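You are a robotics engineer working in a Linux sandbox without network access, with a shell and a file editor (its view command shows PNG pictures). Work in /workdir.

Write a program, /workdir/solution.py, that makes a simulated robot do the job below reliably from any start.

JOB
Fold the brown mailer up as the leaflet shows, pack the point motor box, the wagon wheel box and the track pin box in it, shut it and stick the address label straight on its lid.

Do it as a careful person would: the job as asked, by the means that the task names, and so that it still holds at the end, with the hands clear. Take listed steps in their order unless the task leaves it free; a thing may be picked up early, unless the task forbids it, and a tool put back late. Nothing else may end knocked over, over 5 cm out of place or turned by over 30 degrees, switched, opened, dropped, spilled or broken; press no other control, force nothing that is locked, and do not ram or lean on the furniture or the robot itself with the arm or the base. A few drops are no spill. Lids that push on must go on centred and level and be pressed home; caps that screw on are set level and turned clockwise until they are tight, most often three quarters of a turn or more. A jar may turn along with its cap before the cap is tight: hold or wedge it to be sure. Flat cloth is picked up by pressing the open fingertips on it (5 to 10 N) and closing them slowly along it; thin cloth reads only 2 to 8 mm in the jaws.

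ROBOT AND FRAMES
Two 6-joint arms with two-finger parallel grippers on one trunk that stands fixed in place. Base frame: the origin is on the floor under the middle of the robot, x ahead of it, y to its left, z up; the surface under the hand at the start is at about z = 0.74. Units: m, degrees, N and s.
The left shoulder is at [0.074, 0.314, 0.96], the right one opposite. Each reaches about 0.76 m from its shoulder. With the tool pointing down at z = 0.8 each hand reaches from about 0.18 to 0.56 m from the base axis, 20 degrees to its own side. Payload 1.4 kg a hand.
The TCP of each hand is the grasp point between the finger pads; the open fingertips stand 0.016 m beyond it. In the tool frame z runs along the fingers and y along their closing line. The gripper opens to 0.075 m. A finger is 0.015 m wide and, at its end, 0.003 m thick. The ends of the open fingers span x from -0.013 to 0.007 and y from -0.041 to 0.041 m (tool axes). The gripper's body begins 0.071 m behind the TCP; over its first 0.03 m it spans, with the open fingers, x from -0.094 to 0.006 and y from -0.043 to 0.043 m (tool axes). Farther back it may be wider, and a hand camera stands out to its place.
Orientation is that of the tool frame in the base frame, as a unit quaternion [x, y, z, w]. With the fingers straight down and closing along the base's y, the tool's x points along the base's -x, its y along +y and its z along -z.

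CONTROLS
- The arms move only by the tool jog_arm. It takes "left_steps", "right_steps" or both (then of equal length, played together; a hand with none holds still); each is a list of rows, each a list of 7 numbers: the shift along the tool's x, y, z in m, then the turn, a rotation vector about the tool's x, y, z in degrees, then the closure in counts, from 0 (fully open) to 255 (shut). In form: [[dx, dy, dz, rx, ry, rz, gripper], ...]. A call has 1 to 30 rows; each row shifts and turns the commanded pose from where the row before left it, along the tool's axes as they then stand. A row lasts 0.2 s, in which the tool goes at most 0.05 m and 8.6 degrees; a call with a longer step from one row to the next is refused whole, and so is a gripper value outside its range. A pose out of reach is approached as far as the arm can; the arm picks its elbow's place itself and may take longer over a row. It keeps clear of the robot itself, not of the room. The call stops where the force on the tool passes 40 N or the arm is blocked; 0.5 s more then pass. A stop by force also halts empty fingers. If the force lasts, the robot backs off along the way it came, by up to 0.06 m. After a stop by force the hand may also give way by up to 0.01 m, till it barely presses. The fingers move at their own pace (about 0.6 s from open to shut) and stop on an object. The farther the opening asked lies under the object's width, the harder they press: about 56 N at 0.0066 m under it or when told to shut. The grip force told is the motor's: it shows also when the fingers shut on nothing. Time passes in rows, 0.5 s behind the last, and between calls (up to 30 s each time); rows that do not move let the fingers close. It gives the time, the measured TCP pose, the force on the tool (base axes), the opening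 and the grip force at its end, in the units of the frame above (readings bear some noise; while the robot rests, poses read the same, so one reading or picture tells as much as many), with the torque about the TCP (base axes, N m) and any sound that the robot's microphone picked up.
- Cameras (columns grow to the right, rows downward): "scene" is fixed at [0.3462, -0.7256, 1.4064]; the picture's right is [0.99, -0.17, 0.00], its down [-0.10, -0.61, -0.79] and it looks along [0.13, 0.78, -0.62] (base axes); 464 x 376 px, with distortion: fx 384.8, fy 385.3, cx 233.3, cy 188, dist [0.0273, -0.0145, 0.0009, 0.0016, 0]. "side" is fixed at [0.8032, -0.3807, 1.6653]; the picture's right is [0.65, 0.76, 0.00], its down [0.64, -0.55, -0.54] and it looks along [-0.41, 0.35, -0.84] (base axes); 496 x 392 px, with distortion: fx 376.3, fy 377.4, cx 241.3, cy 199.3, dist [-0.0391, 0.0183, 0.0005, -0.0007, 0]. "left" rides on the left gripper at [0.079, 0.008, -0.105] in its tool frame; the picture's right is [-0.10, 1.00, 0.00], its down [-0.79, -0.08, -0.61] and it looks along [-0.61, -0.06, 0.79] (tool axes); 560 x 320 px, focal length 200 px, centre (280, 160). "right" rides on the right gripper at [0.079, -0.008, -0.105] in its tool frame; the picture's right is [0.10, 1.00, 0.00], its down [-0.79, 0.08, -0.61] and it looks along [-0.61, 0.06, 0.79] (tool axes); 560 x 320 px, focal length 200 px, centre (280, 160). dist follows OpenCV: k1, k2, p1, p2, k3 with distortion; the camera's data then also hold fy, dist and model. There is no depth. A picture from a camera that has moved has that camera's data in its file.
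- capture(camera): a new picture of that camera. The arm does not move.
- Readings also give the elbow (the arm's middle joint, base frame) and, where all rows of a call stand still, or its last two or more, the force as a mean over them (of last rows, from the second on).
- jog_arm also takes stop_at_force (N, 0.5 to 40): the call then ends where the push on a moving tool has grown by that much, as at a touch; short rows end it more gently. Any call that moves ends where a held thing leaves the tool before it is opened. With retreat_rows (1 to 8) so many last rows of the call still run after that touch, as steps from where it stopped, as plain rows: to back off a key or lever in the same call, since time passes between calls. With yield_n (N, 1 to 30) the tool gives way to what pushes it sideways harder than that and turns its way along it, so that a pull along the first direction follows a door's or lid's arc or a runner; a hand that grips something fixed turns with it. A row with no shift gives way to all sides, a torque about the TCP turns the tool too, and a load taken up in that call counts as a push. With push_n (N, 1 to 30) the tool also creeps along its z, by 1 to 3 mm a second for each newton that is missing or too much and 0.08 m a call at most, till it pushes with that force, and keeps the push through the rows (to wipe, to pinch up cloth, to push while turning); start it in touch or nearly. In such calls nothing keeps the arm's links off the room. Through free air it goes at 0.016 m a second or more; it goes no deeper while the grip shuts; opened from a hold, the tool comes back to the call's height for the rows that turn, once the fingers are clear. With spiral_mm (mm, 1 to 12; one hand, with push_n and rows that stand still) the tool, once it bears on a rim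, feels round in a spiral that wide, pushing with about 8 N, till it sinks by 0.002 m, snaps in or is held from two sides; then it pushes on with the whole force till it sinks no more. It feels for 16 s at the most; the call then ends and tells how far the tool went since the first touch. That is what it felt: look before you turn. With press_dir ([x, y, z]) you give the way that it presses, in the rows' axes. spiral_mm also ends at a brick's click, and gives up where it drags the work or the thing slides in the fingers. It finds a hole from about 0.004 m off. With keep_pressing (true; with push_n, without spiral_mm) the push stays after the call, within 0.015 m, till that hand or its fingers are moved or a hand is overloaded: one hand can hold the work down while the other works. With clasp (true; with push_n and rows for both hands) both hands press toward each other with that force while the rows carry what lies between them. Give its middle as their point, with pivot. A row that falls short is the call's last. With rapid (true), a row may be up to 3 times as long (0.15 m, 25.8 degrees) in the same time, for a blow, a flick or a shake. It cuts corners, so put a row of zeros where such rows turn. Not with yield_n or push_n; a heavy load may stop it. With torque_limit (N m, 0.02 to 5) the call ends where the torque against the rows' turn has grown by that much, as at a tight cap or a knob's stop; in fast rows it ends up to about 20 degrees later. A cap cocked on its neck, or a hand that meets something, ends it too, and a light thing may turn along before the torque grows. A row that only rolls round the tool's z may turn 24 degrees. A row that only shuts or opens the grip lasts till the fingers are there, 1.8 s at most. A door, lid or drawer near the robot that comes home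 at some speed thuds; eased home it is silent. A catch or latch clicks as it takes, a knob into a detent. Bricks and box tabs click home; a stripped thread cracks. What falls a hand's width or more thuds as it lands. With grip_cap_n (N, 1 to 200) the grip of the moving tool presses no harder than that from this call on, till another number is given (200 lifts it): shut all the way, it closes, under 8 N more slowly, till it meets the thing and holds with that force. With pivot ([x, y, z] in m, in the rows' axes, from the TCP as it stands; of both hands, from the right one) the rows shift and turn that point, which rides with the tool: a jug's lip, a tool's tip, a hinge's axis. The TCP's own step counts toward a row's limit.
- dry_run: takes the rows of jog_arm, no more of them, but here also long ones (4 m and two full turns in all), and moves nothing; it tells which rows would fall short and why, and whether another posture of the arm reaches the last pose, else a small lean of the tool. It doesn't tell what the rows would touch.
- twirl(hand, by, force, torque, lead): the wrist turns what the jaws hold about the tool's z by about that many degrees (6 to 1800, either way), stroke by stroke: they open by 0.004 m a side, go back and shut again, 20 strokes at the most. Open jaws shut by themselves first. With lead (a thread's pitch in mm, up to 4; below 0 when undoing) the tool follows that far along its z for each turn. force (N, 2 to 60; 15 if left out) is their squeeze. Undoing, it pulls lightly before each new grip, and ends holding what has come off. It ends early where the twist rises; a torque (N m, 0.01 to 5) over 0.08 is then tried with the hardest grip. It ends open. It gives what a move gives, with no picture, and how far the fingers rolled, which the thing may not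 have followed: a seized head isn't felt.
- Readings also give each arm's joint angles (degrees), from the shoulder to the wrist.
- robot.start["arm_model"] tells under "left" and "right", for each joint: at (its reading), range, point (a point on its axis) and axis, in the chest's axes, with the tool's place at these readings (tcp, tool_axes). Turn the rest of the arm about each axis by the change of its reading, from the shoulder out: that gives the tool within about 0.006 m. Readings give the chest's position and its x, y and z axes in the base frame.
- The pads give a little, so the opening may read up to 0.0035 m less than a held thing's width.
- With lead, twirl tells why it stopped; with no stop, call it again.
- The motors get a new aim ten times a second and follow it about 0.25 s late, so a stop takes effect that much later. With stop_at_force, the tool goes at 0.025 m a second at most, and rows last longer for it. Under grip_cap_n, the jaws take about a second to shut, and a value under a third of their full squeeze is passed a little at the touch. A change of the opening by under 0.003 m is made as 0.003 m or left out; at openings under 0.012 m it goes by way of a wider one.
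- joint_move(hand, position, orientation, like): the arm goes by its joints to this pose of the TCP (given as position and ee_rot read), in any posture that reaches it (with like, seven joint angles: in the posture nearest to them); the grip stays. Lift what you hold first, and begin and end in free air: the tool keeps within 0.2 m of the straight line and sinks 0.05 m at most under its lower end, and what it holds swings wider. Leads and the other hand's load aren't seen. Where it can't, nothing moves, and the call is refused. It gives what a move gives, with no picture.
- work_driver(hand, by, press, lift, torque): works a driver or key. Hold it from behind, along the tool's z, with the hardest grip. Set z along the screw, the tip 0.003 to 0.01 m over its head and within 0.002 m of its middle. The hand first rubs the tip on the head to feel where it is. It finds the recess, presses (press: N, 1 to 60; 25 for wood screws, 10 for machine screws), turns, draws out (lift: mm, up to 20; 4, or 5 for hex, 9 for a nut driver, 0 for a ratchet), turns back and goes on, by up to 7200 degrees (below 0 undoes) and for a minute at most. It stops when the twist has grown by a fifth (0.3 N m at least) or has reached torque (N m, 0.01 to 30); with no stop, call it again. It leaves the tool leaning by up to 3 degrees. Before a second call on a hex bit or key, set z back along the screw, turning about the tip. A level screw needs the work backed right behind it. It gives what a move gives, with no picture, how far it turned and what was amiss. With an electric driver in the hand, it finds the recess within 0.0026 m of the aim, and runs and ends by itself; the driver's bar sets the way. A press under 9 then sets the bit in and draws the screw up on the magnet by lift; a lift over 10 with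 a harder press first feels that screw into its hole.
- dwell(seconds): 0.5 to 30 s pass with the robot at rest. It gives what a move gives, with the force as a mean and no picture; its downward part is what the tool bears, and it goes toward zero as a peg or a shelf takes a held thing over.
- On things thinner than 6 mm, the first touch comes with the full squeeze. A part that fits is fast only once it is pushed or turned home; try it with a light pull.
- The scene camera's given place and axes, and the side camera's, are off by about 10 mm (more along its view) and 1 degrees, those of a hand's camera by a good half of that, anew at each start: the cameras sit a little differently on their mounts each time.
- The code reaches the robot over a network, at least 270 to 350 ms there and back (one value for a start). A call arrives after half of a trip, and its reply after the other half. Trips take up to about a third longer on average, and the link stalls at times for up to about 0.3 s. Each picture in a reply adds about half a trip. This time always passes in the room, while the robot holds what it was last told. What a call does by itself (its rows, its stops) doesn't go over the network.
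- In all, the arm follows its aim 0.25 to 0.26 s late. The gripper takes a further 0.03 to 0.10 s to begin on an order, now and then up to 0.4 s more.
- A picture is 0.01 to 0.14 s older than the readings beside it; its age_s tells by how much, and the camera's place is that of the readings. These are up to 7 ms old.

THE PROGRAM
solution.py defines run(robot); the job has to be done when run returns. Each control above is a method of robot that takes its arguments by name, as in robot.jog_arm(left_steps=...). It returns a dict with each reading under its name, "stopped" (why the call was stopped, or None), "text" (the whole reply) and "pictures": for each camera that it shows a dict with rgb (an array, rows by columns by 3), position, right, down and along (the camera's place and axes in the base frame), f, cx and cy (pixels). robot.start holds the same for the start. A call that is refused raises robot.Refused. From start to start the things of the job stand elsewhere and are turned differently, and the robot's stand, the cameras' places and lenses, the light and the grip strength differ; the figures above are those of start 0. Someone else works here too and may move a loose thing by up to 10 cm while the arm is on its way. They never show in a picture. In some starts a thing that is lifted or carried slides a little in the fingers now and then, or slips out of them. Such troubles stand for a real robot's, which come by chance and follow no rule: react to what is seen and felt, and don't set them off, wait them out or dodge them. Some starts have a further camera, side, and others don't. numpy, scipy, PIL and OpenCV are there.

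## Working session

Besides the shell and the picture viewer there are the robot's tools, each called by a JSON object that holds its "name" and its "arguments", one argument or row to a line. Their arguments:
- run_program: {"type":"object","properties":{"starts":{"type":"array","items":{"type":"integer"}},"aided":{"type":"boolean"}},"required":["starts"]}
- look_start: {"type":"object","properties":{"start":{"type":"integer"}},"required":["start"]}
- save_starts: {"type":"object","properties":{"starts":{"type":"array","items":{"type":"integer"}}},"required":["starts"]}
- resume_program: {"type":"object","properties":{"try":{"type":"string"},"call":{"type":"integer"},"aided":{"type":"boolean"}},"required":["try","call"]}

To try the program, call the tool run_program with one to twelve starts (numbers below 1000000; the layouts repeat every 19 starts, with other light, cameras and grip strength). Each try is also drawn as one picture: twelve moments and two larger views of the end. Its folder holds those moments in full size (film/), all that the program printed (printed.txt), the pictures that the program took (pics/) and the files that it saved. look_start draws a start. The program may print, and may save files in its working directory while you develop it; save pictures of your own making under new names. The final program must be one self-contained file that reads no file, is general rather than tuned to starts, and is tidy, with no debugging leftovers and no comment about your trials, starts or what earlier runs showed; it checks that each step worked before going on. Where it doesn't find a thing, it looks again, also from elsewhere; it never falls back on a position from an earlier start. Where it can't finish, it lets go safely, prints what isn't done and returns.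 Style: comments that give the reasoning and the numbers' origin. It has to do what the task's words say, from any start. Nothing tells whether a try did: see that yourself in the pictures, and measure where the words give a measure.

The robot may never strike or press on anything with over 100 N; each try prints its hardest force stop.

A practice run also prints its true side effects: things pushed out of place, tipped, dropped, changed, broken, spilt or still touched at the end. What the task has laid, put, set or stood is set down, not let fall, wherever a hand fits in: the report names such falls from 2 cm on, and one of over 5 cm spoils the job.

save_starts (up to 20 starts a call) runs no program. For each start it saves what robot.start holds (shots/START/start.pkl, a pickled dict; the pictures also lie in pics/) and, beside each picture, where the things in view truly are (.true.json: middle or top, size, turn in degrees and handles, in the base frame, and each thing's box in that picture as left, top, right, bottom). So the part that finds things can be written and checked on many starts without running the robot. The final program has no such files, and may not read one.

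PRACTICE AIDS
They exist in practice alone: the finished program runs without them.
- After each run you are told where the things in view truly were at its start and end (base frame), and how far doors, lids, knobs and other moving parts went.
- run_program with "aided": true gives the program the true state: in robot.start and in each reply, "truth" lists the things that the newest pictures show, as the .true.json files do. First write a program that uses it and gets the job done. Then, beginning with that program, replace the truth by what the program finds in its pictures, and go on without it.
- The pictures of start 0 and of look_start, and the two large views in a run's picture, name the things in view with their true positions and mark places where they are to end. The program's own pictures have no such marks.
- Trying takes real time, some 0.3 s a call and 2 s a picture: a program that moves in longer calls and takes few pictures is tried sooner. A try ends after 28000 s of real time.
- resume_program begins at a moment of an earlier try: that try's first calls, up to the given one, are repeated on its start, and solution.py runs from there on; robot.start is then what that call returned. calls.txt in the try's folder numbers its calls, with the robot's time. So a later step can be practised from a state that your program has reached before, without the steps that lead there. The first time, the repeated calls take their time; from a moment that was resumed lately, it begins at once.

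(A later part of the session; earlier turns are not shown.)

View /workdir/v/a.png

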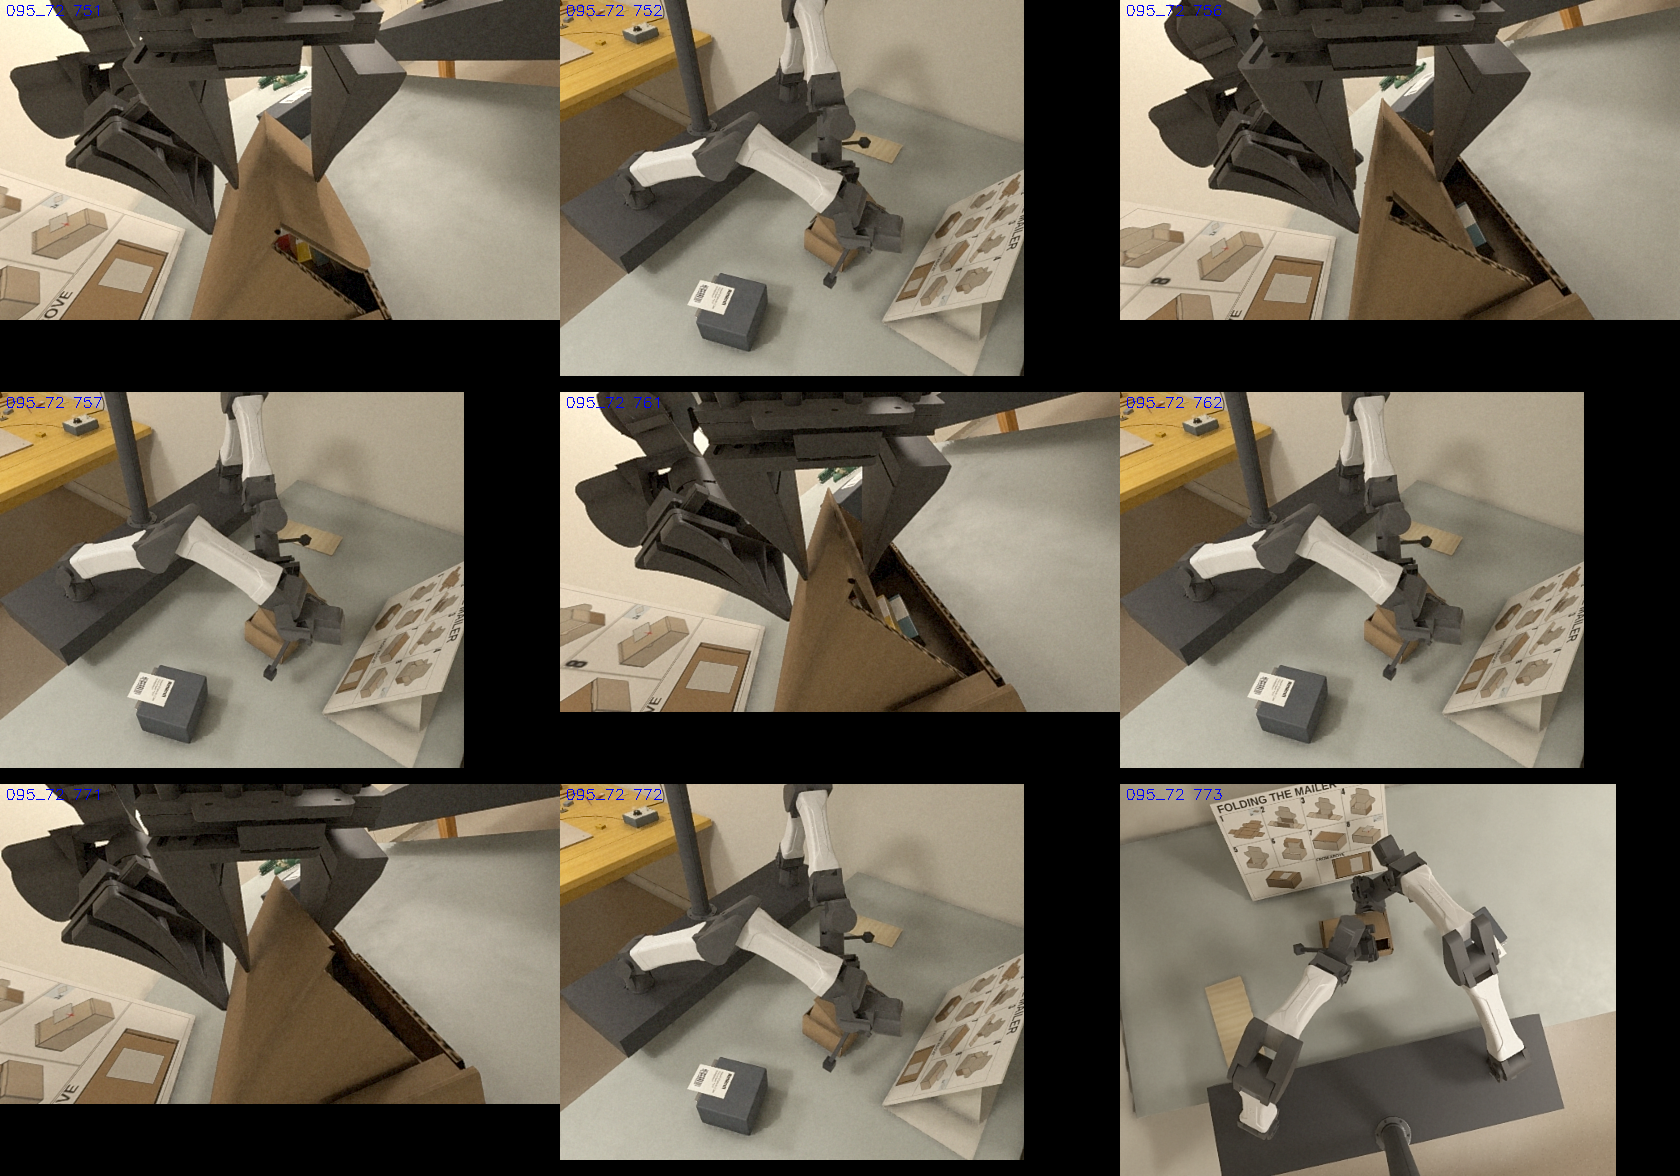

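```bash
cd /workdir && wc -l src/*.py && cat src/b_arm.py
```

```text
   210 src/a_geom.py
   400 src/b_arm.py
    58 src/c_mailer.py
   193 src/d2_things.py
   344 src/d_see.py
   112 src/e_room.py
   361 src/f_job.py
   355 src/g_tray.py
   235 src/h_sides.py
   122 src/i_pack.py
   216 src/j_close.py
   130 src/k_label.py
    21 src/l_run.py
  2757 total


# ---------------------------------------------------------------- the arms

JOINTS = [0, 1, 3, 4, 5, 6]         # the third of the seven readings is no joint
TIP = np.array([3.0, 0.0, 16.0])    # middle of the shut fingertips' end, in the tool frame
OPEN = 75.0

# A finger as its own camera sees it (x, thickness, z): tip, kink and shoulder on the straight
# edge that faces the camera, then two points of the sloping edge behind.
FINGER = np.array([[7.7, 1.6, 10.6], [7.7, 6.3, -15.5], [7.6, 23.9, -57.5], [-1.7, -1.1, 13.6], [-36.8, 0.4, -26.1]])

# What the readings leave out, six numbers each: joint offsets, sag per N m of weight, shift and
# turn of the arm's foot, shift and turn of the camera's mount. The spreads follow the task's text.
ERROR_SPREAD = np.array([1.5, 1.5, 1.5, 1.5, 1.5, 1.5, 0.01, 0.1, 0.2, 1.0, 1.0, 1.0,
                         10, 10, 6, 1, 1, 1, 5, 5, 5, 0.5, 0.5, 0.5])


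# Degrees that each joint lags its command per N m of load, as the force readings give it.
GIVE = np.array([0.2, 0.14, 0.15, 2.4, 2.7, 3.5])


def hand_parts(opening):
    """The hand as convex pieces in the tool frame: fingers, body, motor, camera stalk, camera."""
    parts = []
    for s in (1, -1):
        end = [(8, 0, 16), (-2, 0, 16), (8, 2, 16), (-2, 2, 16)]
        kink = [(8, 0, -13), (-27, 0, -13), (8, 6.5, -13), (-27, 4, -13)]
        root = [(8, 0, -56), (-66, 0, -56), (8, 24, -56), (-66, 20, -56)]
        foot = [(8, 0, -72), (-92, 0, -72), (8, 25, -72), (-92, 25, -72)]
        for a, b in ((end, kink), (kink, root), (root, foot)):
            parts.append((np.array(a + b, float) + (0, opening / 2, 0)) * (1, s, 1))
    ring = [(-44 + 30 * cosd(a), 30 * sind(a), z) for a in range(0, 360, 45) for z in (-101, -200)]
    return parts + [block((-94, 8), (-45, 45), (-101, -66)), np.array(ring),
                    block((-20, 85), (-6, 6), (-122, -108)), block((70, 102), (-20, 20), (-130, -98))]


@cache
def hand_solids(opening):
    """Fingers and the rest of the hand; openings come in whole mm."""
    parts = hand_parts(opening)
    return Solid(parts[:6]), Solid(parts[6:], 12)


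class Arm:
    """One arm: its kinematics as read, and the errors that turn a reading into the true pose."""

    def __init__(self, name, start):
        self.name, self.side = name, SIDE[name]
        model, chest = start["arm_model"][name], np.array(start["chest position"]) * 1000
        self.axes = unit(np.array(model["axis"])[JOINTS])
        self.points = np.array(model["point"])[JOINTS] * 1000 + chest
        self.at = np.array(model["at"], float)[JOINTS]
        self.limits = np.array(model["range"], float)[JOINTS]
        tool_axes = Rotation.from_matrix(np.array(model["tool_axes"]).T).as_matrix()
        self.tool = pose(np.array(model["tcp"]) * 1000 + chest, tool_axes)
        self.lens = inverse(self.tool) @ View(start["pictures"][name]).told
        self.twists = np.zeros((6, 4, 4))
        self.twists[:, :3, :3] = cross(np.eye(3), self.axes[:, None])
        self.twists[:, :3, 3] = cross(self.points, self.axes)
        self.errors = np.zeros(24)
        self.trim = np.eye(4)       # what the last look or touch added; it holds near that posture only
        self.load = None            # a carried thing's solid and its pose in the tool frame
        self.take(start)
        self.command, self.aim_q = self.read, self.q
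        self.bias = np.eye(4)       # by so much the robot's command differs from the one noted here
        self.grip = self.opening

    def take(self, reply):
        """Note the readings of a reply."""
        n = self.name
        self.q = np.array(reply[n + "_joint angles"], float)[JOINTS]
        self.read = pose(np.array(reply[n + "_position"]) * 1000, self.chain(self.q)[0][:3, :3])
        self.force = np.array(reply.get(n + "_mean force", reply[n + "_ft_force"]), float)
        self.opening = reply[n + "_gripper_width"] * 1000
        self.squeeze = reply[n + "_grasp_force"]

    def recount(self, command, q):
        """Count the next rows from this pose, whatever the robot has been told so far."""
        self.bias = self.bias @ self.command @ inverse(command)
        self.command, self.aim_q = command, q

    def unbias(self):
        """Before a long move through free air, where the reading is near the command: a bias holds only where it was found."""
        sent = self.bias @ self.command
        off = np.linalg.norm(gap(sent, self.read).reshape(2, 3), axis=1)
        B_LOG("      bias", 10 - (off[0] > 9 or off[1] > 3), self.name, gap(sent, self.read).round(), self.force.round())
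        self.command, self.aim_q, self.bias = sent if (off < (9, 3)).all() else self.read, self.q, np.eye(4)

    def chain(self, q):
        """Tool pose, joint axes and points on them at the joint angles q."""
        angles = (q - self.at)[:, None, None]
        T = np.eye(4) + sind(angles) * self.twists + (1 - cosd(angles)) * self.twists @ self.twists
        for k in range(1, 6):
            T[k] = T[k - 1] @ T[k]
        R = T[:, :3, :3]
        return T[5] @ self.tool, (R @ self.axes[..., None])[..., 0], (R @ self.points[..., None])[..., 0] + T[:, :3, 3]

    def weight(self, q):
        """Torque of the links' weight on each joint, with rough masses for an arm of this size."""
        T, axes, at = self.chain(q)
        middles = np.array([at[0], (at[1] + at[2]) / 2, (at[2] + at[3]) / 2, at[4], at[5], carry(T, (-35, 0, -110))])
        newtons = np.triu(np.tile([0, 14.0, 10.0, 4.5, 4.0, 7.0], (6, 1)))
        levers = (newtons @ middles - newtons.sum(1)[:, None] * at) / 1000
        return (cross(levers, -UP) * axes).sum(1)

    def true(self, q, errors=None, weight=None):
        e = self.errors if errors is None else errors
        weight = self.weight(q) if weight is None else weight
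        foot = pose(self.points[0]) @ shift(e[12:18]) @ pose(-self.points[0])
        return self.trim @ foot @ self.chain(q + e[:6] + e[6:12] * weight)[0]

    def mount(self, errors=None):
        e = self.errors if errors is None else errors
        return pose(TIP, turn(e[21:24])) @ pose(e[18:21] - TIP) @ self.lens    # turned about the tips, which it sees

    def now(self):
        """True tool pose; the position reading is finer than the joint readings, so it is kept."""
        T = self.true(self.q)
        T[:3, 3] += self.read[:3, 3] - self.chain(self.q)[0][:3, 3]
        return T

    def solve(self, target, q):
        """Joint readings that bring the tool truly to the target, and what is then still amiss (mm)."""
        q, scale = np.array(q, float), np.r_[1, 1, 1, 3, 3, 3]   # a degree counts like 3 mm
        for _ in range(40):
            miss = gap(self.true(q), target) * scale
            if miss @ miss < 0.003:
                break
            T, axes, at = self.chain(q)
            J = np.r_[cross(axes, T[:3, 3] - at).T * np.pi / 180, 3 * axes.T]
            free = np.ones(6, bool)
            for _ in range(2):      # a joint at its end drops out, the others make up for it
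                step = np.linalg.solve((J * free).T @ (J * free) + 0.003 * np.eye(6), (J * free).T @ miss)
                free &= (q + step > self.low() - 1e-6) | (q > self.low() + 0.01)
                free &= (q + step < self.high() + 1e-6) | (q < self.high() - 0.01)
            before, q = q, np.clip(q + step * min(1, 25 / max(abs(step).max(), 1e-9)), self.low(), self.high())
            if abs(q - before).max() < 0.003:
                break
        return q, np.linalg.norm(miss)

    def low(self):
        return np.maximum(self.limits[:, 0] + 1.5, [-180, -90, 22, -90, 0, -180])   # the elbow is straight at 14

    def high(self):
        return self.limits[:, 1] - (1.5, 1.5, 1.5, 5, 1.5, 1.5)      # the wrist needs a command beyond its reading

    def reach(self, target):
        """Like solve, from a seed that faces the target."""
        way = target[:2, 3] - self.points[0, :2]
        first = -self.side * np.degrees(np.arctan2(way[1], way[0]))
        return min((self.solve(target, [first, 40, 70, 55, 90, roll]) for roll in (-60, 60)), key=lambda r: r[1])

    def pressing(self, target, force, on=TIP):
        """The command under which the tool stands at the target and presses there with this force (N)."""
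        q = self.solve(target, self.aim_q)[0]
        T, axes, at = self.chain(q)
        torque = cross(axes, (carry(T, on) - at) / 1000) @ force
        return target @ inverse(T) @ self.chain(q + GIVE * torque)[0]

    def links(self, q):
        """The links from the shoulder to the wrist as a string of balls: their middles and radii."""
        T, _, at = self.chain(q)
        ends = [*at[1:5], carry(T, (-44, 0, -167))]
        return (np.vstack([np.linspace(a, b, n) for a, b, n in zip(ends, ends[1:], (8, 9, 3, 3))]),
                np.repeat([45, 48, 38, 36], (8, 9, 3, 3)))

    def shape(self, q=None, opening=None):
        """The whole arm as convex pieces in the base frame."""
        q = self.q if q is None else q
        T, _, at = self.chain(q)
        true = self.true(q)
        parts = [carry(true, p) for p in hand_parts(self.opening if opening is None else opening)]
        ball = np.r_[np.eye(3), -np.eye(3), block((-.58, .58), (-.58, .58), (-.58, .58))]
        wrist = carry(T, (-44, 0, -167))
        for a, b, radius in ((at[0], at[1], 55), (at[1], at[2], 50), (at[2], at[3], 62), (at[3], at[4], 48), (at[4], wrist, 48)):
            parts.append(np.r_[a + radius * ball, b + radius * ball] + true[:3, 3] - T[:3, 3])
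        return parts


def tool(point, lean=(0, 0), facing=0.0, on=TIP):
    """Tool pose with its point `on` at `point`.

    The fingers hang down with the camera behind them, are turned by `facing` about the vertical,
    and then leant so that they point toward the level vector `lean` by as many degrees as it is long.
    """
    R = turn((lean[1], -lean[0], 0)) @ turn((0, 0, facing)) @ np.diag([-1.0, 1.0, -1.0])
    return pose(np.asarray(point, float) - R @ np.asarray(on, float), R)


def fork(point, roll=0.0, pitch=0.0, facing=0.0, on=TIP):
    """Like tool, but pitched forward within the jaws' plane, then rolled to the left, then turned."""
    R = turn((0, 0, facing)) @ turn((roll, 0, 0)) @ turn((0, -pitch, 0)) @ np.diag([-1.0, 1.0, -1.0])
    return pose(np.asarray(point, float) - R @ np.asarray(on, float), R)


def astride(point, along, camera):
    """Tool pose with the fingertips at `point`, the fingers `along` and the camera on that side of them."""
    z = unit(along)
    y = unit(cross(z, np.asarray(camera, float)))
    R = np.array([cross(y, z), y, z]).T
    return pose(np.asarray(point, float) - R @ TIP, R)


def raised(T, height):
    return pose((0, 0, height)) @ T


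def withdrawn(T, distance):
    return T @ pose((0, 0, -distance))


def shortfall(note):
    """By how many mm a move has fallen short, from the robot's note on it."""
    return 1000 * max(map(float, re.findall(r"short by ([\d.]+) m", str(note))), default=1)


class Rig:
    """Moves the hands through true poses and takes pictures."""

    def __init__(self, robot):
        self.robot = robot
        self.arms = {h: Arm(h, robot.start) for h in HANDS}
        self.fixed = {c: np.zeros(6) for c in ("scene", "side") if c in robot.start["pictures"]}
        self.reply, self.greys = robot.start, {}
        self.clicks = 0

    def note(self, reply):
        self.reply = reply
        self.clicks += str(reply.get("heard")).count("click")
        for arm in self.arms.values():
            arm.take(reply)
        return reply

    def look(self, camera):
        view = View(self.robot.capture(camera=camera)["pictures"][camera])
        view.name = camera
        if camera in self.arms:
            arm = self.arms[camera]
            view.hand, view.q, view.opening = camera, arm.q, arm.opening
            view.rest = inverse(arm.chain(arm.q)[0]) @ view.told @ inverse(arm.lens)    # what the joint readings round off
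            view.pose = arm.true(arm.q) @ view.rest @ arm.mount()
        else:
            view.pose = view.told @ shift(self.fixed[camera])
        for arm in self.arms.values():
            for part in arm.shape()[:8 if arm.name == camera else None]:
                cover(view, part)
        cover(view, STAND.pieces[0])
        view.hidden = cv2.dilate(view.hidden, np.ones((7, 7), np.uint8))
        if camera not in self.greys:
            self.greys[camera] = view.table_grey()
        view.balance(self.greys[camera])
        return view

    def play(self, paths, may_stop=False, **options):
        """Run paths of (joint readings, opening), one entry a row; returns why it stopped, if it did and may."""
        count = max(map(len, paths.values()))
        paths = {hand: path + path[-1:] * (count - len(path)) for hand, path in paths.items()}
        holding = any(arm.grip < arm.opening - 1 and arm.opening > 1 for arm in map(self.arms.get, paths))
        rows = {}
        for hand, path in paths.items():
            arm = self.arms[hand]
            poses = [arm.command] + [arm.chain(q)[0] for q, _ in path[:30]]
            steps = [inverse(a) @ b for a, b in zip(poses, poses[1:])]
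            rows[hand + "_steps"] = [[*map(float, step[:3, 3] / 1000), *map(float, turn_of(step)),
                                      int(round(255 * (1 - np.clip(opening / OPEN, 0, 1))))] for step, (_, opening) in zip(steps, path)]
        reply = self.note(self.robot.jog_arm(**rows, **options))
        stopped, done = reply["stopped"] or next((k for k in reply if "out of reach" in k), None), min(count, 30)
        for hand, path in paths.items():
            arm = self.arms[hand]
            arm.aim_q, arm.grip = path[done - 1]
            arm.command = arm.chain(arm.aim_q)[0]
            if reply["stopped"]:
                arm.command, arm.aim_q, arm.bias = arm.read, arm.q, np.eye(4)
            elif stopped and hand in stopped and shortfall(reply[stopped]) > 3:
                arm.recount(arm.read, arm.q)
        if stopped and not reply["stopped"]:
            # The plans stay within the joints' ranges, so falling short is mostly a matter of some mm.
            stopped = None if "at its end" in str(reply[stopped]) or shortfall(reply[stopped]) < 9 else stopped
        if stopped and "left the tool" in stopped and not holding:
            # Card that has brushed both pads counts as held, so this stop is a false alarm.
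            done, stopped = int(re.search(r"row (\d+)", stopped)[1]) - 1, None
            paths = {hand: self.thin(self.arms[hand], path[done:done + 1]) + path[done + 1:] for hand, path in paths.items()}
            done = 0
        if stopped and not may_stop:
            raise Trouble(f"the move was stopped: {stopped}")
        if stopped or done == count:
            return stopped
        return self.play({hand: path[done:] for hand, path in paths.items()}, may_stop, **options)

    def plan(self, hand, keys, speed=120.0, spin=36.0, on=TIP, slack=6.0):
        """Rows that lead the point `on` in straight lines through the keys: poses or (pose, opening)."""
        arm = self.arms[hand]
        q, opening, at = arm.aim_q, arm.grip, arm.true(arm.aim_q) @ pose(on)
        path = []
        for key in keys:
            target, wanted = key if isinstance(key, tuple) else (key, opening)
            target = target @ pose(on)
            d = gap(at, target)
            count = int(np.ceil(max(np.linalg.norm(d[:3]) / min(speed, 200), np.linalg.norm(d[3:]) / spin, 0.01) * 5 - 0.01))
            for i in range(1, count + 1):
                q, miss = arm.solve(between(at, target, i / count) @ pose(-on), q)
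                path.append((q, opening + (wanted - opening) * i / count))
            if miss > slack:
                raise Trouble(f"the {hand} hand cannot reach {np.round(target[:3, 3])}, by {miss:.0f} mm")
            at, opening = target, wanted
        return self.thin(arm, path)

    @staticmethod
    def thin(arm, path):
        """Split rows that exceed the allowed 50 mm or 8.6 degrees, or swing a joint faster than it follows."""
        out, at, q0 = [], arm.command, arm.aim_q
        for q, opening in path:
            for count in range(max(int(np.ceil((abs(q - q0) / (12, 12, 12, 9, 9, 12)).max())), 1), 200):
                steps = [q0 + (q - q0) * i / count for i in range(1, count + 1)]
                poses = [at] + [arm.chain(step)[0] for step in steps]
                gaps = np.array([gap(a, b) for a, b in zip(poses, poses[1:])]).reshape(-1, 2, 3)
                if (np.linalg.norm(gaps, axis=2) < (48, 8.3)).all():
                    break
            out += [(step, opening) for step in steps]
            at, q0 = poses[-1], q
        return out

    def go(self, hand, *keys, speed=120.0, on=TIP, slack=6.0, **options):
        return self.play({hand: self.plan(hand, keys, speed, on=on, slack=slack)}, **options)

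    def both(self, keys, speed, slack=6.0):
        """Move both hands through their keys so that they begin and end together."""
        paths = {hand: self.plan(hand, mine, speed, slack=slack) for hand, mine in keys.items()}
        count = max(map(len, paths.values()))
        return self.play({hand: [path[i * len(path) // count] for i in range(count)] for hand, path in paths.items()})

    def wait(self, seconds):
        self.note(self.robot.dwell(seconds=seconds))

    def bear(self, hand, force):
        """Lower or raise the command until the hand bears down with this force; it takes about 3 N a mm."""
        arm = self.arms[hand]
        for attempt in range(8):
            miss = force - arm.force[2]
            B_LOG("      bear", 10 * (attempt < 3), force, arm.force, arm.now()[2, 3])
            if abs(miss) < (1 + 0.12 * force) * max(1, attempt / 3):
                return
            self.go(hand, raised(arm.true(arm.aim_q), -np.clip(miss / 3, -4, 4)), speed=25, slack=15)
        raise Trouble(f"the {hand} hand feels nothing to bear on")

    def touch(self, hand, target, on=TIP, force=6.0):
        """Set the point `on` down where the target has it touch, and take the height felt for the true one."""
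        arm = self.arms[hand]
        self.go(hand, arm.pressing(target, -force * UP, on), speed=25, on=on, slack=15)
        self.bear(hand, force)
        error = carry(target, on)[2] - carry(arm.now(), on)[2]
        arm.trim = raised(arm.trim, error)
        q = arm.solve(arm.pressing(arm.now(), -arm.force[2] * UP, on), arm.q)[0]
        arm.recount(arm.chain(q)[0], q)
        return error

    def skim(self, hand, target):
        """Go to a pose close over the table, whose height the fingertips feel first."""
        tips = block((-2, 8), np.outer((-0.5, 0.5), self.arms[hand].grip + np.array([0, 4])).ravel(), [16])
        lowest = min(tips, key=lambda tip: carry(target, tip)[2])
        height = carry(target, lowest)[2] - TABLE
        if height < 7:
            self.go(hand, raised(target, 4 - height), speed=50)
            self.touch(hand, raised(target, -height), lowest, 4)
        self.go(hand, raised(target, max(0.8 - height, 0)), speed=50)
        self.settle(hand)

    def settle(self, hand, within=0.8, tries=3):
        """In free air, take out what the joints' friction has left between command and reading."""
        arm = self.arms[hand]
        wanted, q = arm.chain(arm.aim_q)[0], arm.aim_q
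        for _ in range(tries):
            miss = gap(arm.read @ pose(TIP), wanted @ pose(TIP))
            if np.linalg.norm(miss[:3]) < within and np.linalg.norm(miss[3:]) < 1:
                break
            if np.linalg.norm(arm.force) > 5:      # it is in touch after all, and would only press harder
                break
            arm.recount(arm.read, arm.q)
            self.play({hand: self.thin(arm, [(q, arm.grip)])})

    def grasp(self, hand, opening, **options):
        return self.play({hand: [(self.arms[hand].aim_q, opening)]}, **options)

    def pinch(self, hand, least, most, **options):
        """Shut the jaws and check by their opening that they hold what they should."""
        self.grasp(hand, 0, **options)
        if not least <= self.arms[hand].opening <= most:
            raise Trouble(f"the {hand} hand has shut to {self.arms[hand].opening:.0f} mm, not on what it should hold")


def cover(view, part):
    """Mark the pixels that a convex piece covers; what lies behind the lens is cut off first."""
    depth = view.depth(part) - 5
    ahead, behind = part[depth > 0], part[depth <= 0]
    if len(ahead):
        t = (depth[depth > 0][:, None] / (depth[depth > 0][:, None] - depth[depth <= 0][None]))[..., None]
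        cut = (ahead[:, None] + t * (behind[None] - ahead[:, None])).reshape(-1, 3)
        uv = np.clip(view.pixels(np.r_[ahead, cut]), -2e4, 2e4)
        cv2.fillConvexPoly(view.hidden, cv2.convexHull(np.round(uv).astype(np.int32)), 1)
```

```bash
cd /workdir && cat src/f_job.py
```

```text
# ---------------------------------------------------------------- what is known, and the basic moves

SAG = 5.5       # degrees by which the back wall stands steeper when the floor is flat than when the blank is tipped
LOOKOUTS = ((420, 330, 0), (340, 200, -50), (330, 400, 50), (520, 250, -60), (400, 60, -75), (330, 120, -120))


class Job:
    """What is known of the table, and the moves that every step is made of."""

    def __init__(self, robot):
        self.rig = Rig(robot)
        self.arms = self.rig.arms
        self.mailer, self.tipped = None, False
        self.edge = 0.0             # the table reaches at least this near the robot
        self.boxes, self.label, self.board, self.leaflet = other_things()
        self.rests = {}
        self.busy = set()           # hands that hold the mailer and must stay

    @property
    def frame(self):
        return self.mailer.frame

    @property
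    def angles(self):
        return self.mailer.angles

    def expect(self, angles):
        self.mailer = self.mailer.folded(angles)

    def obstacles(self):
        things = (*self.boxes, self.label, self.board, self.leaflet)
        return {t.name: (t.solid, t.frame) for t in things if t.frame is not None}

    def world(self, mailer=None):
        return {**self.obstacles(), **(panels_of(mailer or self.lying(self.tipped)) if self.mailer else {})}

    def cameras(self, first=None):
        return list(dict.fromkeys([first or "scene", *self.rig.fixed, *HANDS]))

    # ---- looking

    def lying(self, tipped):
        """With its front up and its back not yet, the blank may tip back until the lid lies on the table."""
        return self.mailer.folded({"floor": self.angles["back"] - SAG, "back": 0}) if tipped else self.mailer

    def see(self, first=None, ranges=None, least=1, doubt=2.0):
        """Fit the mailer anew, taking one camera after another until its place and the angles with these ranges are certain.

        What a hand's camera shows of that arm's error becomes its trim, so that hand and mailer
        agree where they are about to meet.
        """
        ranges, cameras = ranges or {}, self.cameras(first)

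        def measured(tipped, frame):
            wanted = {name: span for name, span in ranges.items() if not (tipped and name == "back")}
            return measure(views, Mailer(frame, self.lying(tipped).angles), wanted)

        views = [self.rig.look(camera) for camera in cameras[:least - 1]]
        for camera in cameras[least - 1:]:
            views.append(self.rig.look(camera))
            fit = measured(self.tipped, self.frame)
            if fit.met > 70 and fit.share > 0.6 and all(fit.doubt[c] < doubt and lead > 10 for c, lead in fit.leads.items()):
                break
        else:
            for tipped in (False, True)[:1 + (self.angles["front"] > 30 and 20 < self.angles["back"] < 50)]:
                if fit.share < 0.7 and tipped != self.tipped:
                    fit = max(fit, measured(tipped, self.frame), key=lambda f: f.score)
                if fit.share < 0.55:    # it has been pushed, or someone has moved it
                    shape = self.lying(tipped)
                    moved = max((fit_mailer(views, Mailer(frame, shape.angles), (12, 12, 0, 0, 0, 5), only=~moved_by(ranges))
                                 for frame in mailer_thing(shape).places(views)), key=lambda f: f.score, default=fit)
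                    fit = max(fit, measured(tipped, moved.frame), key=lambda f: f.score)
            if fit.share < 0.4 or fit.met < 60:
                raise Trouble("the mailer is not to be seen in the shape expected")
        for view, found in zip(views, fit.cameras):
            if view.hand and view.hand not in self.busy:
                self.arms[view.hand].trim = found @ inverse(view.pose) @ self.arms[view.hand].trim
        self.mailer = Mailer(fit.frame, {**self.angles, **{c: fit.angles[c] for name in fit.leads for c in alike(name, 0)}})
        self.tipped = fit.angles["floor"] > 10
        if self.tipped:
            self.expect({"back": fit.angles["floor"] + SAG})
        return fit

    def spot(self, thing, hand, fixed=False):
        """Find a thing where it was, else anywhere; if need be, the hands go to look from other places."""
        views = [self.rig.look(camera) for camera in (self.rig.fixed if fixed else [hand])]
        rise = 2 * (thing in self.boxes and not fixed)      # a box may lie on something else than its board
        if thing.frame is not None and thing.find(views, thing.frame, rise) and thing.quality > 0.55:
            return
        views += [] if fixed else [self.rig.look(camera) for camera in self.rig.fixed]
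        for spy, target in [(None, None)] + [(h, tool((x, y * SIDE[h], 920), (15, 0), facing * SIDE[h]))
                                              for h in (hand, other_hand(hand)) for x, y, facing in LOOKOUTS]:
            if spy and spy not in self.busy:
                q, miss = self.arms[spy].reach(target)
                if miss > 10 or min(self.room(spy, q, OPEN).values()) < 15:
                    continue
                self.travel(spy, target, OPEN)
                views = [self.rig.look(camera) for camera in (spy, *self.rig.fixed)]
            if thing.find(views):
                return
        raise Trouble(f"the {thing.name} is nowhere to be seen")

    # ---- moving through free air

    def room(self, hand, q, opening):
        return Posture(self.arms[hand], q, opening).room(self.world(), Posture(self.arms[other_hand(hand)]))

    def travel(self, hand, target, opening=None, like=None, yielding=False):
        """Go round everything to a pose; the other hand makes way if it has to and is free to."""
        arm, other = self.arms[hand], other_hand(hand)
        opening = arm.grip if opening is None else opening
        if np.linalg.norm(gap(arm.true(arm.aim_q), target)) > 70:
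            arm.trim = np.eye(4)
        goal, miss = arm.reach(target) if like is None else arm.solve(target, like)
        if miss > 15:
            raise Trouble(f"the {hand} hand cannot reach {np.round(target[:3, 3])}")
        for guard in (0, 12, 24):
            arm.unbias()
            way, stays = None, yielding or other in self.busy or self.parked(other)
            if stays or self.room(hand, goal, opening)["other arm"] > 70:
                way = route(arm, goal, max(opening, arm.grip), self.world(), Posture(self.arms[other]), guard)
            if way is None and not stays:
                self.travel(other, self.rest(other), yielding=True)
                continue
            if way is None:
                break
            stopped = self.rig.play({hand: self.rig.thin(arm, [(q, opening) for q in way])}, may_stop=True)
            if not stopped:
                return
            if "reach" not in stopped:
                raise Trouble(f"the {hand} arm was stopped on its way: {stopped}")
        raise Trouble(f"the {hand} hand finds no free way to {np.round(target[:3, 3])}")

    def rest(self, hand):
        """Where a hand waits: aside, facing the mailer, and hiding the least of it from the fixed cameras."""
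        if hand not in self.rests:
            arm, k = self.arms[hand], SIDE[hand]
            eyes = np.array([View(self.rig.robot.start["pictures"][c]).told[:3, 3] for c in self.rig.fixed])[:, None, None]
            rays = unit(block(range(280, 560, 40), range(-180, 181, 60), [780])[:, None] - eyes)

            def hidden(T):
                balls, radii = arm.links(arm.reach(T)[0])
                balls, radii = np.r_[balls, [carry(T, (-30, 0, -80))]], np.r_[radii, 70]
                return (np.linalg.norm(cross(rays, balls - eyes), axis=-1) < radii + 10).any(-1).mean()

            self.rests[hand] = min((tool((x, k * y, 950), (20 * cosd(facing), -20 * k * sind(facing)), -facing * k) for x, y, facing in
                                    ((320, 370, 65), (270, 470, 50), (200, 540, 30), (440, 400, 70))), key=lambda T: round(8 * hidden(T)))
        return self.rests[hand]

    def parked(self, hand):
        return np.linalg.norm(gap(self.arms[hand].now(), self.rest(hand))) < 50

    def park(self, *hands):
        for hand in hands or HANDS:
            if not self.parked(hand):
                self.travel(hand, self.rest(hand))

    def approach(self, hand, key, opening, like=None, thing=None, **looking):
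        """Go to the pose that `key` gives for the mailer, or the thing, as it then is, and look again from there."""
        for _ in range(3):
            target = key()
            self.travel(hand, target, opening, like)
            if thing:
                self.spot(thing, hand)
            else:
                self.see(hand, **looking)
            if np.linalg.norm(gap(target, key())) < 12:
                self.rig.go(hand, key(), slack=15)
                return self.rig.settle(hand)
        raise Trouble("it does not stay where it was seen")

    def rating(self, hand, keys, opening, ignore=(), enough=8.0, spare=12.0):
        """The least room, up to enough, that a hand has at these (pose, mailer); it counts against them if they are barely in reach."""
        arm = self.arms[hand]
        worst, q = enough, arm.reach(keys[0][0])[0]
        for target, mailer in keys:
            q, miss = arm.solve(target, q)
            farther = arm.solve(pose(spare * unit((target[:3, 3] - arm.points[0]) * (1, 1, 0))) @ target, q)[1]
            room = Posture(arm, q, opening).room(self.world(mailer))
            worst = min(worst, enough - miss - farther / 3 + 0.5, *(v for n, v in room.items() if not n.startswith(("fingers table", *ignore))))
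        return worst

    def feasible(self, hand, options, opening, ignore=(), enough=8.0, spare=12.0):
        """The first of the options (value, keys) that has enough room, else the best."""
        rated = []
        for value, keys in options:
            rated.append((self.rating(hand, keys, opening, ignore, enough, spare), value))
            if rated[-1][0] >= enough:
                break
        return max(rated, key=lambda r: r[0])[1]

    # ---- holding and letting go

    def hold(self, hand, spots, force, against, shapes=({},), z=CARD + 1):
        """Press the card down with the shut fingertips, in a posture that leaves room for the other hand's poses."""
        arm, other, k = self.arms[hand], self.arms[other_hand(hand)], SIDE[hand]
        q = other.reach(against[0])[0]
        postures = [Posture(other, q := other.solve(T, q)[0], 50) for T in against]
        worlds = [self.world(self.mailer.folded(shape)) for shape in shapes]

        under = ["fingers table"] + ["fingers " + n for n, T in unfold({**self.angles, **shapes[0]}).items() if abs(T[2, 2]) > 0.999]

        def key(choice, up):
            inward, spot, forward, facing = choice
            return self.frame @ tool((*spot, z + up), (forward, -k * inward), -k * facing)

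        def room(choice):
            q, miss = arm.reach(key(choice, 8))
            mine = Posture(arm, q, 0)
            rooms = [v + 12 * (n in under) for world in worlds for n, v in mine.room(world).items()]
            # A nearly straight elbow lurches, and its force readings mean nothing.
            return min(20 - miss, q[2] - 24, *rooms, *(mine.from_arm(p) - 5 for p in postures))

        rated = []
        for choice in product((12, 25, 40), spots, (5, -5, 15, 28), (0, 30, 60, 90)):
            rated.append((room(choice), choice))
            if rated[-1][0] > 16:
                break
        choice = max(rated)[1]
        B_LOG("    hold", round(max(rated)[0]), choice)
        self.approach(hand, lambda: key(choice, 12 + self.tipped * (HALF_X + 10 - choice[1][0]) * 0.75), 0)
        self.busy.add(hand)
        self.tipped = False
        self.rig.touch(hand, key(choice, 0), force=force)

    def lift(self, *hands):
        for hand in hands:
            here = self.arms[hand].now()
            self.rig.go(hand, here, raised(here, 25), slack=30, may_stop=True)
            self.busy.discard(hand)

    def release(self, hand, opening=16, distance=45):
        """Open the jaws and draw the fingers straight back."""
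        self.rig.grasp(hand, opening, may_stop=True)
        self.rig.go(hand, withdrawn(self.arms[hand].true(self.arms[hand].aim_q), distance), slack=40)
        self.busy.discard(hand)

    def let_go(self, *hands):
        """After a mishap: free these hands, or both, and take them out of the way."""
        hands = hands or HANDS
        self.busy -= set(hands)
        for hand in hands:
            arm = self.arms[hand]
            arm.load = None
            if not self.parked(hand):
                self.rig.go(hand, (arm.now(), min(arm.opening + 14, OPEN)), may_stop=True, slack=40, grip_cap_n=200)
                here = arm.now()

                def room(way):
                    return sum(min(self.room(hand, arm.solve(pose(t * way) @ here, arm.q)[0], arm.grip).values()) for t in (0.3, 0.6, 1))

                ways = [45 * unit(a * UP - b * here[:3, 2] + (c, 0, 0)) for a, b, c in ((0.3, 1, 0), (1, 1, 0), (1, 0, 0), (1, 0, 0.7))]
                self.rig.go(hand, pose(max(ways, key=room)) @ here, speed=60, may_stop=True, slack=60)
        for hand in hands:
            try:
                self.park(hand)
            except Trouble:     # hemmed in, as far as is known; above it all there is room
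                self.rig.go(hand, raised(self.arms[hand].now(), 90), speed=60, may_stop=True, slack=90)
        self.park(*hands)

    def insist(self, what, act, check, tries=4):
        """Act until the check says that it has worked."""
        upset = False
        for attempt in range(tries + 1):
            try:
                if upset:
                    self.let_go()
                if attempt and check():
                    return
                upset = False
                if attempt < tries:
                    act()
            except (Trouble, self.rig.robot.Refused) as trouble:
                print(f"{what}: {trouble}")
                upset = True
        raise Defeat(what)

    # ---- where to work

    def station(self, nominal, leeway, shapes=({},), hands=(), front=45.0):
        """A frame near the nominal (x, y, yaw) at which the mailer's shapes and these hand poses (in its frame) clear its neighbours.

        The table must reach `front` mm nearer than its middle. Where the mailer will do as it lies, that is the answer.
        """
        outlines = [np.vstack([carry(T, SLABS[n].points[::3]) for n, T in unfold({**self.angles, **s}).items()]) for s in ({}, *shapes)]
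        grips = [carry(T, solid.points[::3]) for T, opening in hands for solid in hand_solids(opening)]
        points, here = np.vstack(outlines + grips), np.r_[self.frame[:2, 3], yaw_of(self.frame)]

        def crowding(place, points, margin):
            return sum(max(margin - solid.distance(carry(inverse(T) @ level(*place), points)).min(), 0) ** 2
                       for solid, T in (*self.obstacles().values(), (STAND, pose((14, 0, 0))))) / 9

        def cost(place):
            on_the_way = sum(crowding(here + t * (place - here), outlines[0], 6) for t in (0.3, 0.65))
            return ((((place - nominal) / leeway) ** 2).sum() + crowding(place, points, 16) + on_the_way
                    + max(self.edge + front - place[0], 0) ** 2 / 16)

        moves = block(*[(-1, 0, 1)] * 3) * leeway
        place = min([here, *(nominal + 1.5 * moves), *(nominal + np.outer((-4, -3, 3, 4), (0, leeway[1], 0)))], key=cost)
        for scale in (1, 1, 0.5, 0.5, 0.25, 0.25):
            place = min(place + scale * moves, key=cost)
        return self.frame if cost(here) < cost(place) + 1.5 else level(*place)


# ---------------------------------------------------------------- the survey

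# Postures from which a hand looks at the blank: shift from the anchor, lean and facing (all for
# the left hand), and opening. They differ in every joint, so that each joint's error shows.
SIGHTS = (((0, 0, 170), (15, -15), -20, 75), ((-20, 50, 110), (0, 0), 0, 0), ((0, 150, 90), (5, -48), 0, 75),
          ((-10, 60, 110), (45, -10), 10, 75), ((40, -30, 110), (30, -10), 30, 0), ((0, 20, 100), (15, -15), -80, 75),
          ((-60, 0, 130), (20, 5), -120, 0), ((60, 40, 90), (35, -25), -40, 75))


def find_neighbours(job, views):
    """Find what lies round the mailer, so that it can be kept clear of."""
    views = [masked(view, job.mailer, PANELS) for view in views]
    for thing in (job.leaflet, *job.boxes, job.board):
        if not thing.find([view for view in views if not view.hand]):
            thing.find(views, lenient=True)
    job.spot(job.label, "right", fixed=True)
    job.park()


def survey(job):
    """Find the flat blank, and learn from it how the arms and cameras truly stand."""
    rig = job.rig
    job.park("left", "right")
    for _ in range(3):
        views = [rig.look(c) for c in job.cameras()]
        blank = mailer_thing(Mailer(np.eye(4)))
        if not blank.find(views, lenient=True):
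            continue
        job.mailer = Mailer(blank.frame)
        job.leaflet.find(views)
        sights = [sight(view, job.mailer) for view in views]
        anchor = np.clip(job.frame[:3, 3], (350, -30, TABLE), (400, 30, TABLE))
        for hand, k in SIDE.items():
            for (x, y, z), lean, facing, opening in SIGHTS:
                target = tool(anchor + (x, k * y, z), (lean[0], k * lean[1]), k * facing)
                q, miss = job.arms[hand].reach(target)
                if miss < 10 and min(job.room(hand, q, opening).values()) > 20:
                    job.travel(hand, target, opening)
                    sights.append(sight(rig.look(hand), job.mailer))
            job.park(hand)
        # The sightings fit together only if the blank has lain still meanwhile.
        again = sight(rig.look("scene"), job.mailer)
        if not sights[0] or not again or np.linalg.norm(inverse(again[1])[:3, 3] - inverse(sights[0][1])[:3, 3]) > 3:
            continue
        sights = [s for s in sights if s]
        if all(sum(s[0].hand == hand for s in sights) >= 4 for hand in HANDS):
            job.mailer = Mailer(calibrate(rig, sights, job.frame))
            for view, seen, _ in sights:
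                view.pose = job.frame @ seen
            find_neighbours(job, [s[0] for s in sights])
            # The blank lay with its nearest corner no more than about 20 mm over the table's edge.
            job.edge = min(carry(T, SLABS[n].points)[:, 0].min() for n, T in zip(PANELS, job.mailer.panels)) + 20
            B_MARK(job, "cal")
            return
    raise Trouble("the flat blank was not seen well enough")
```

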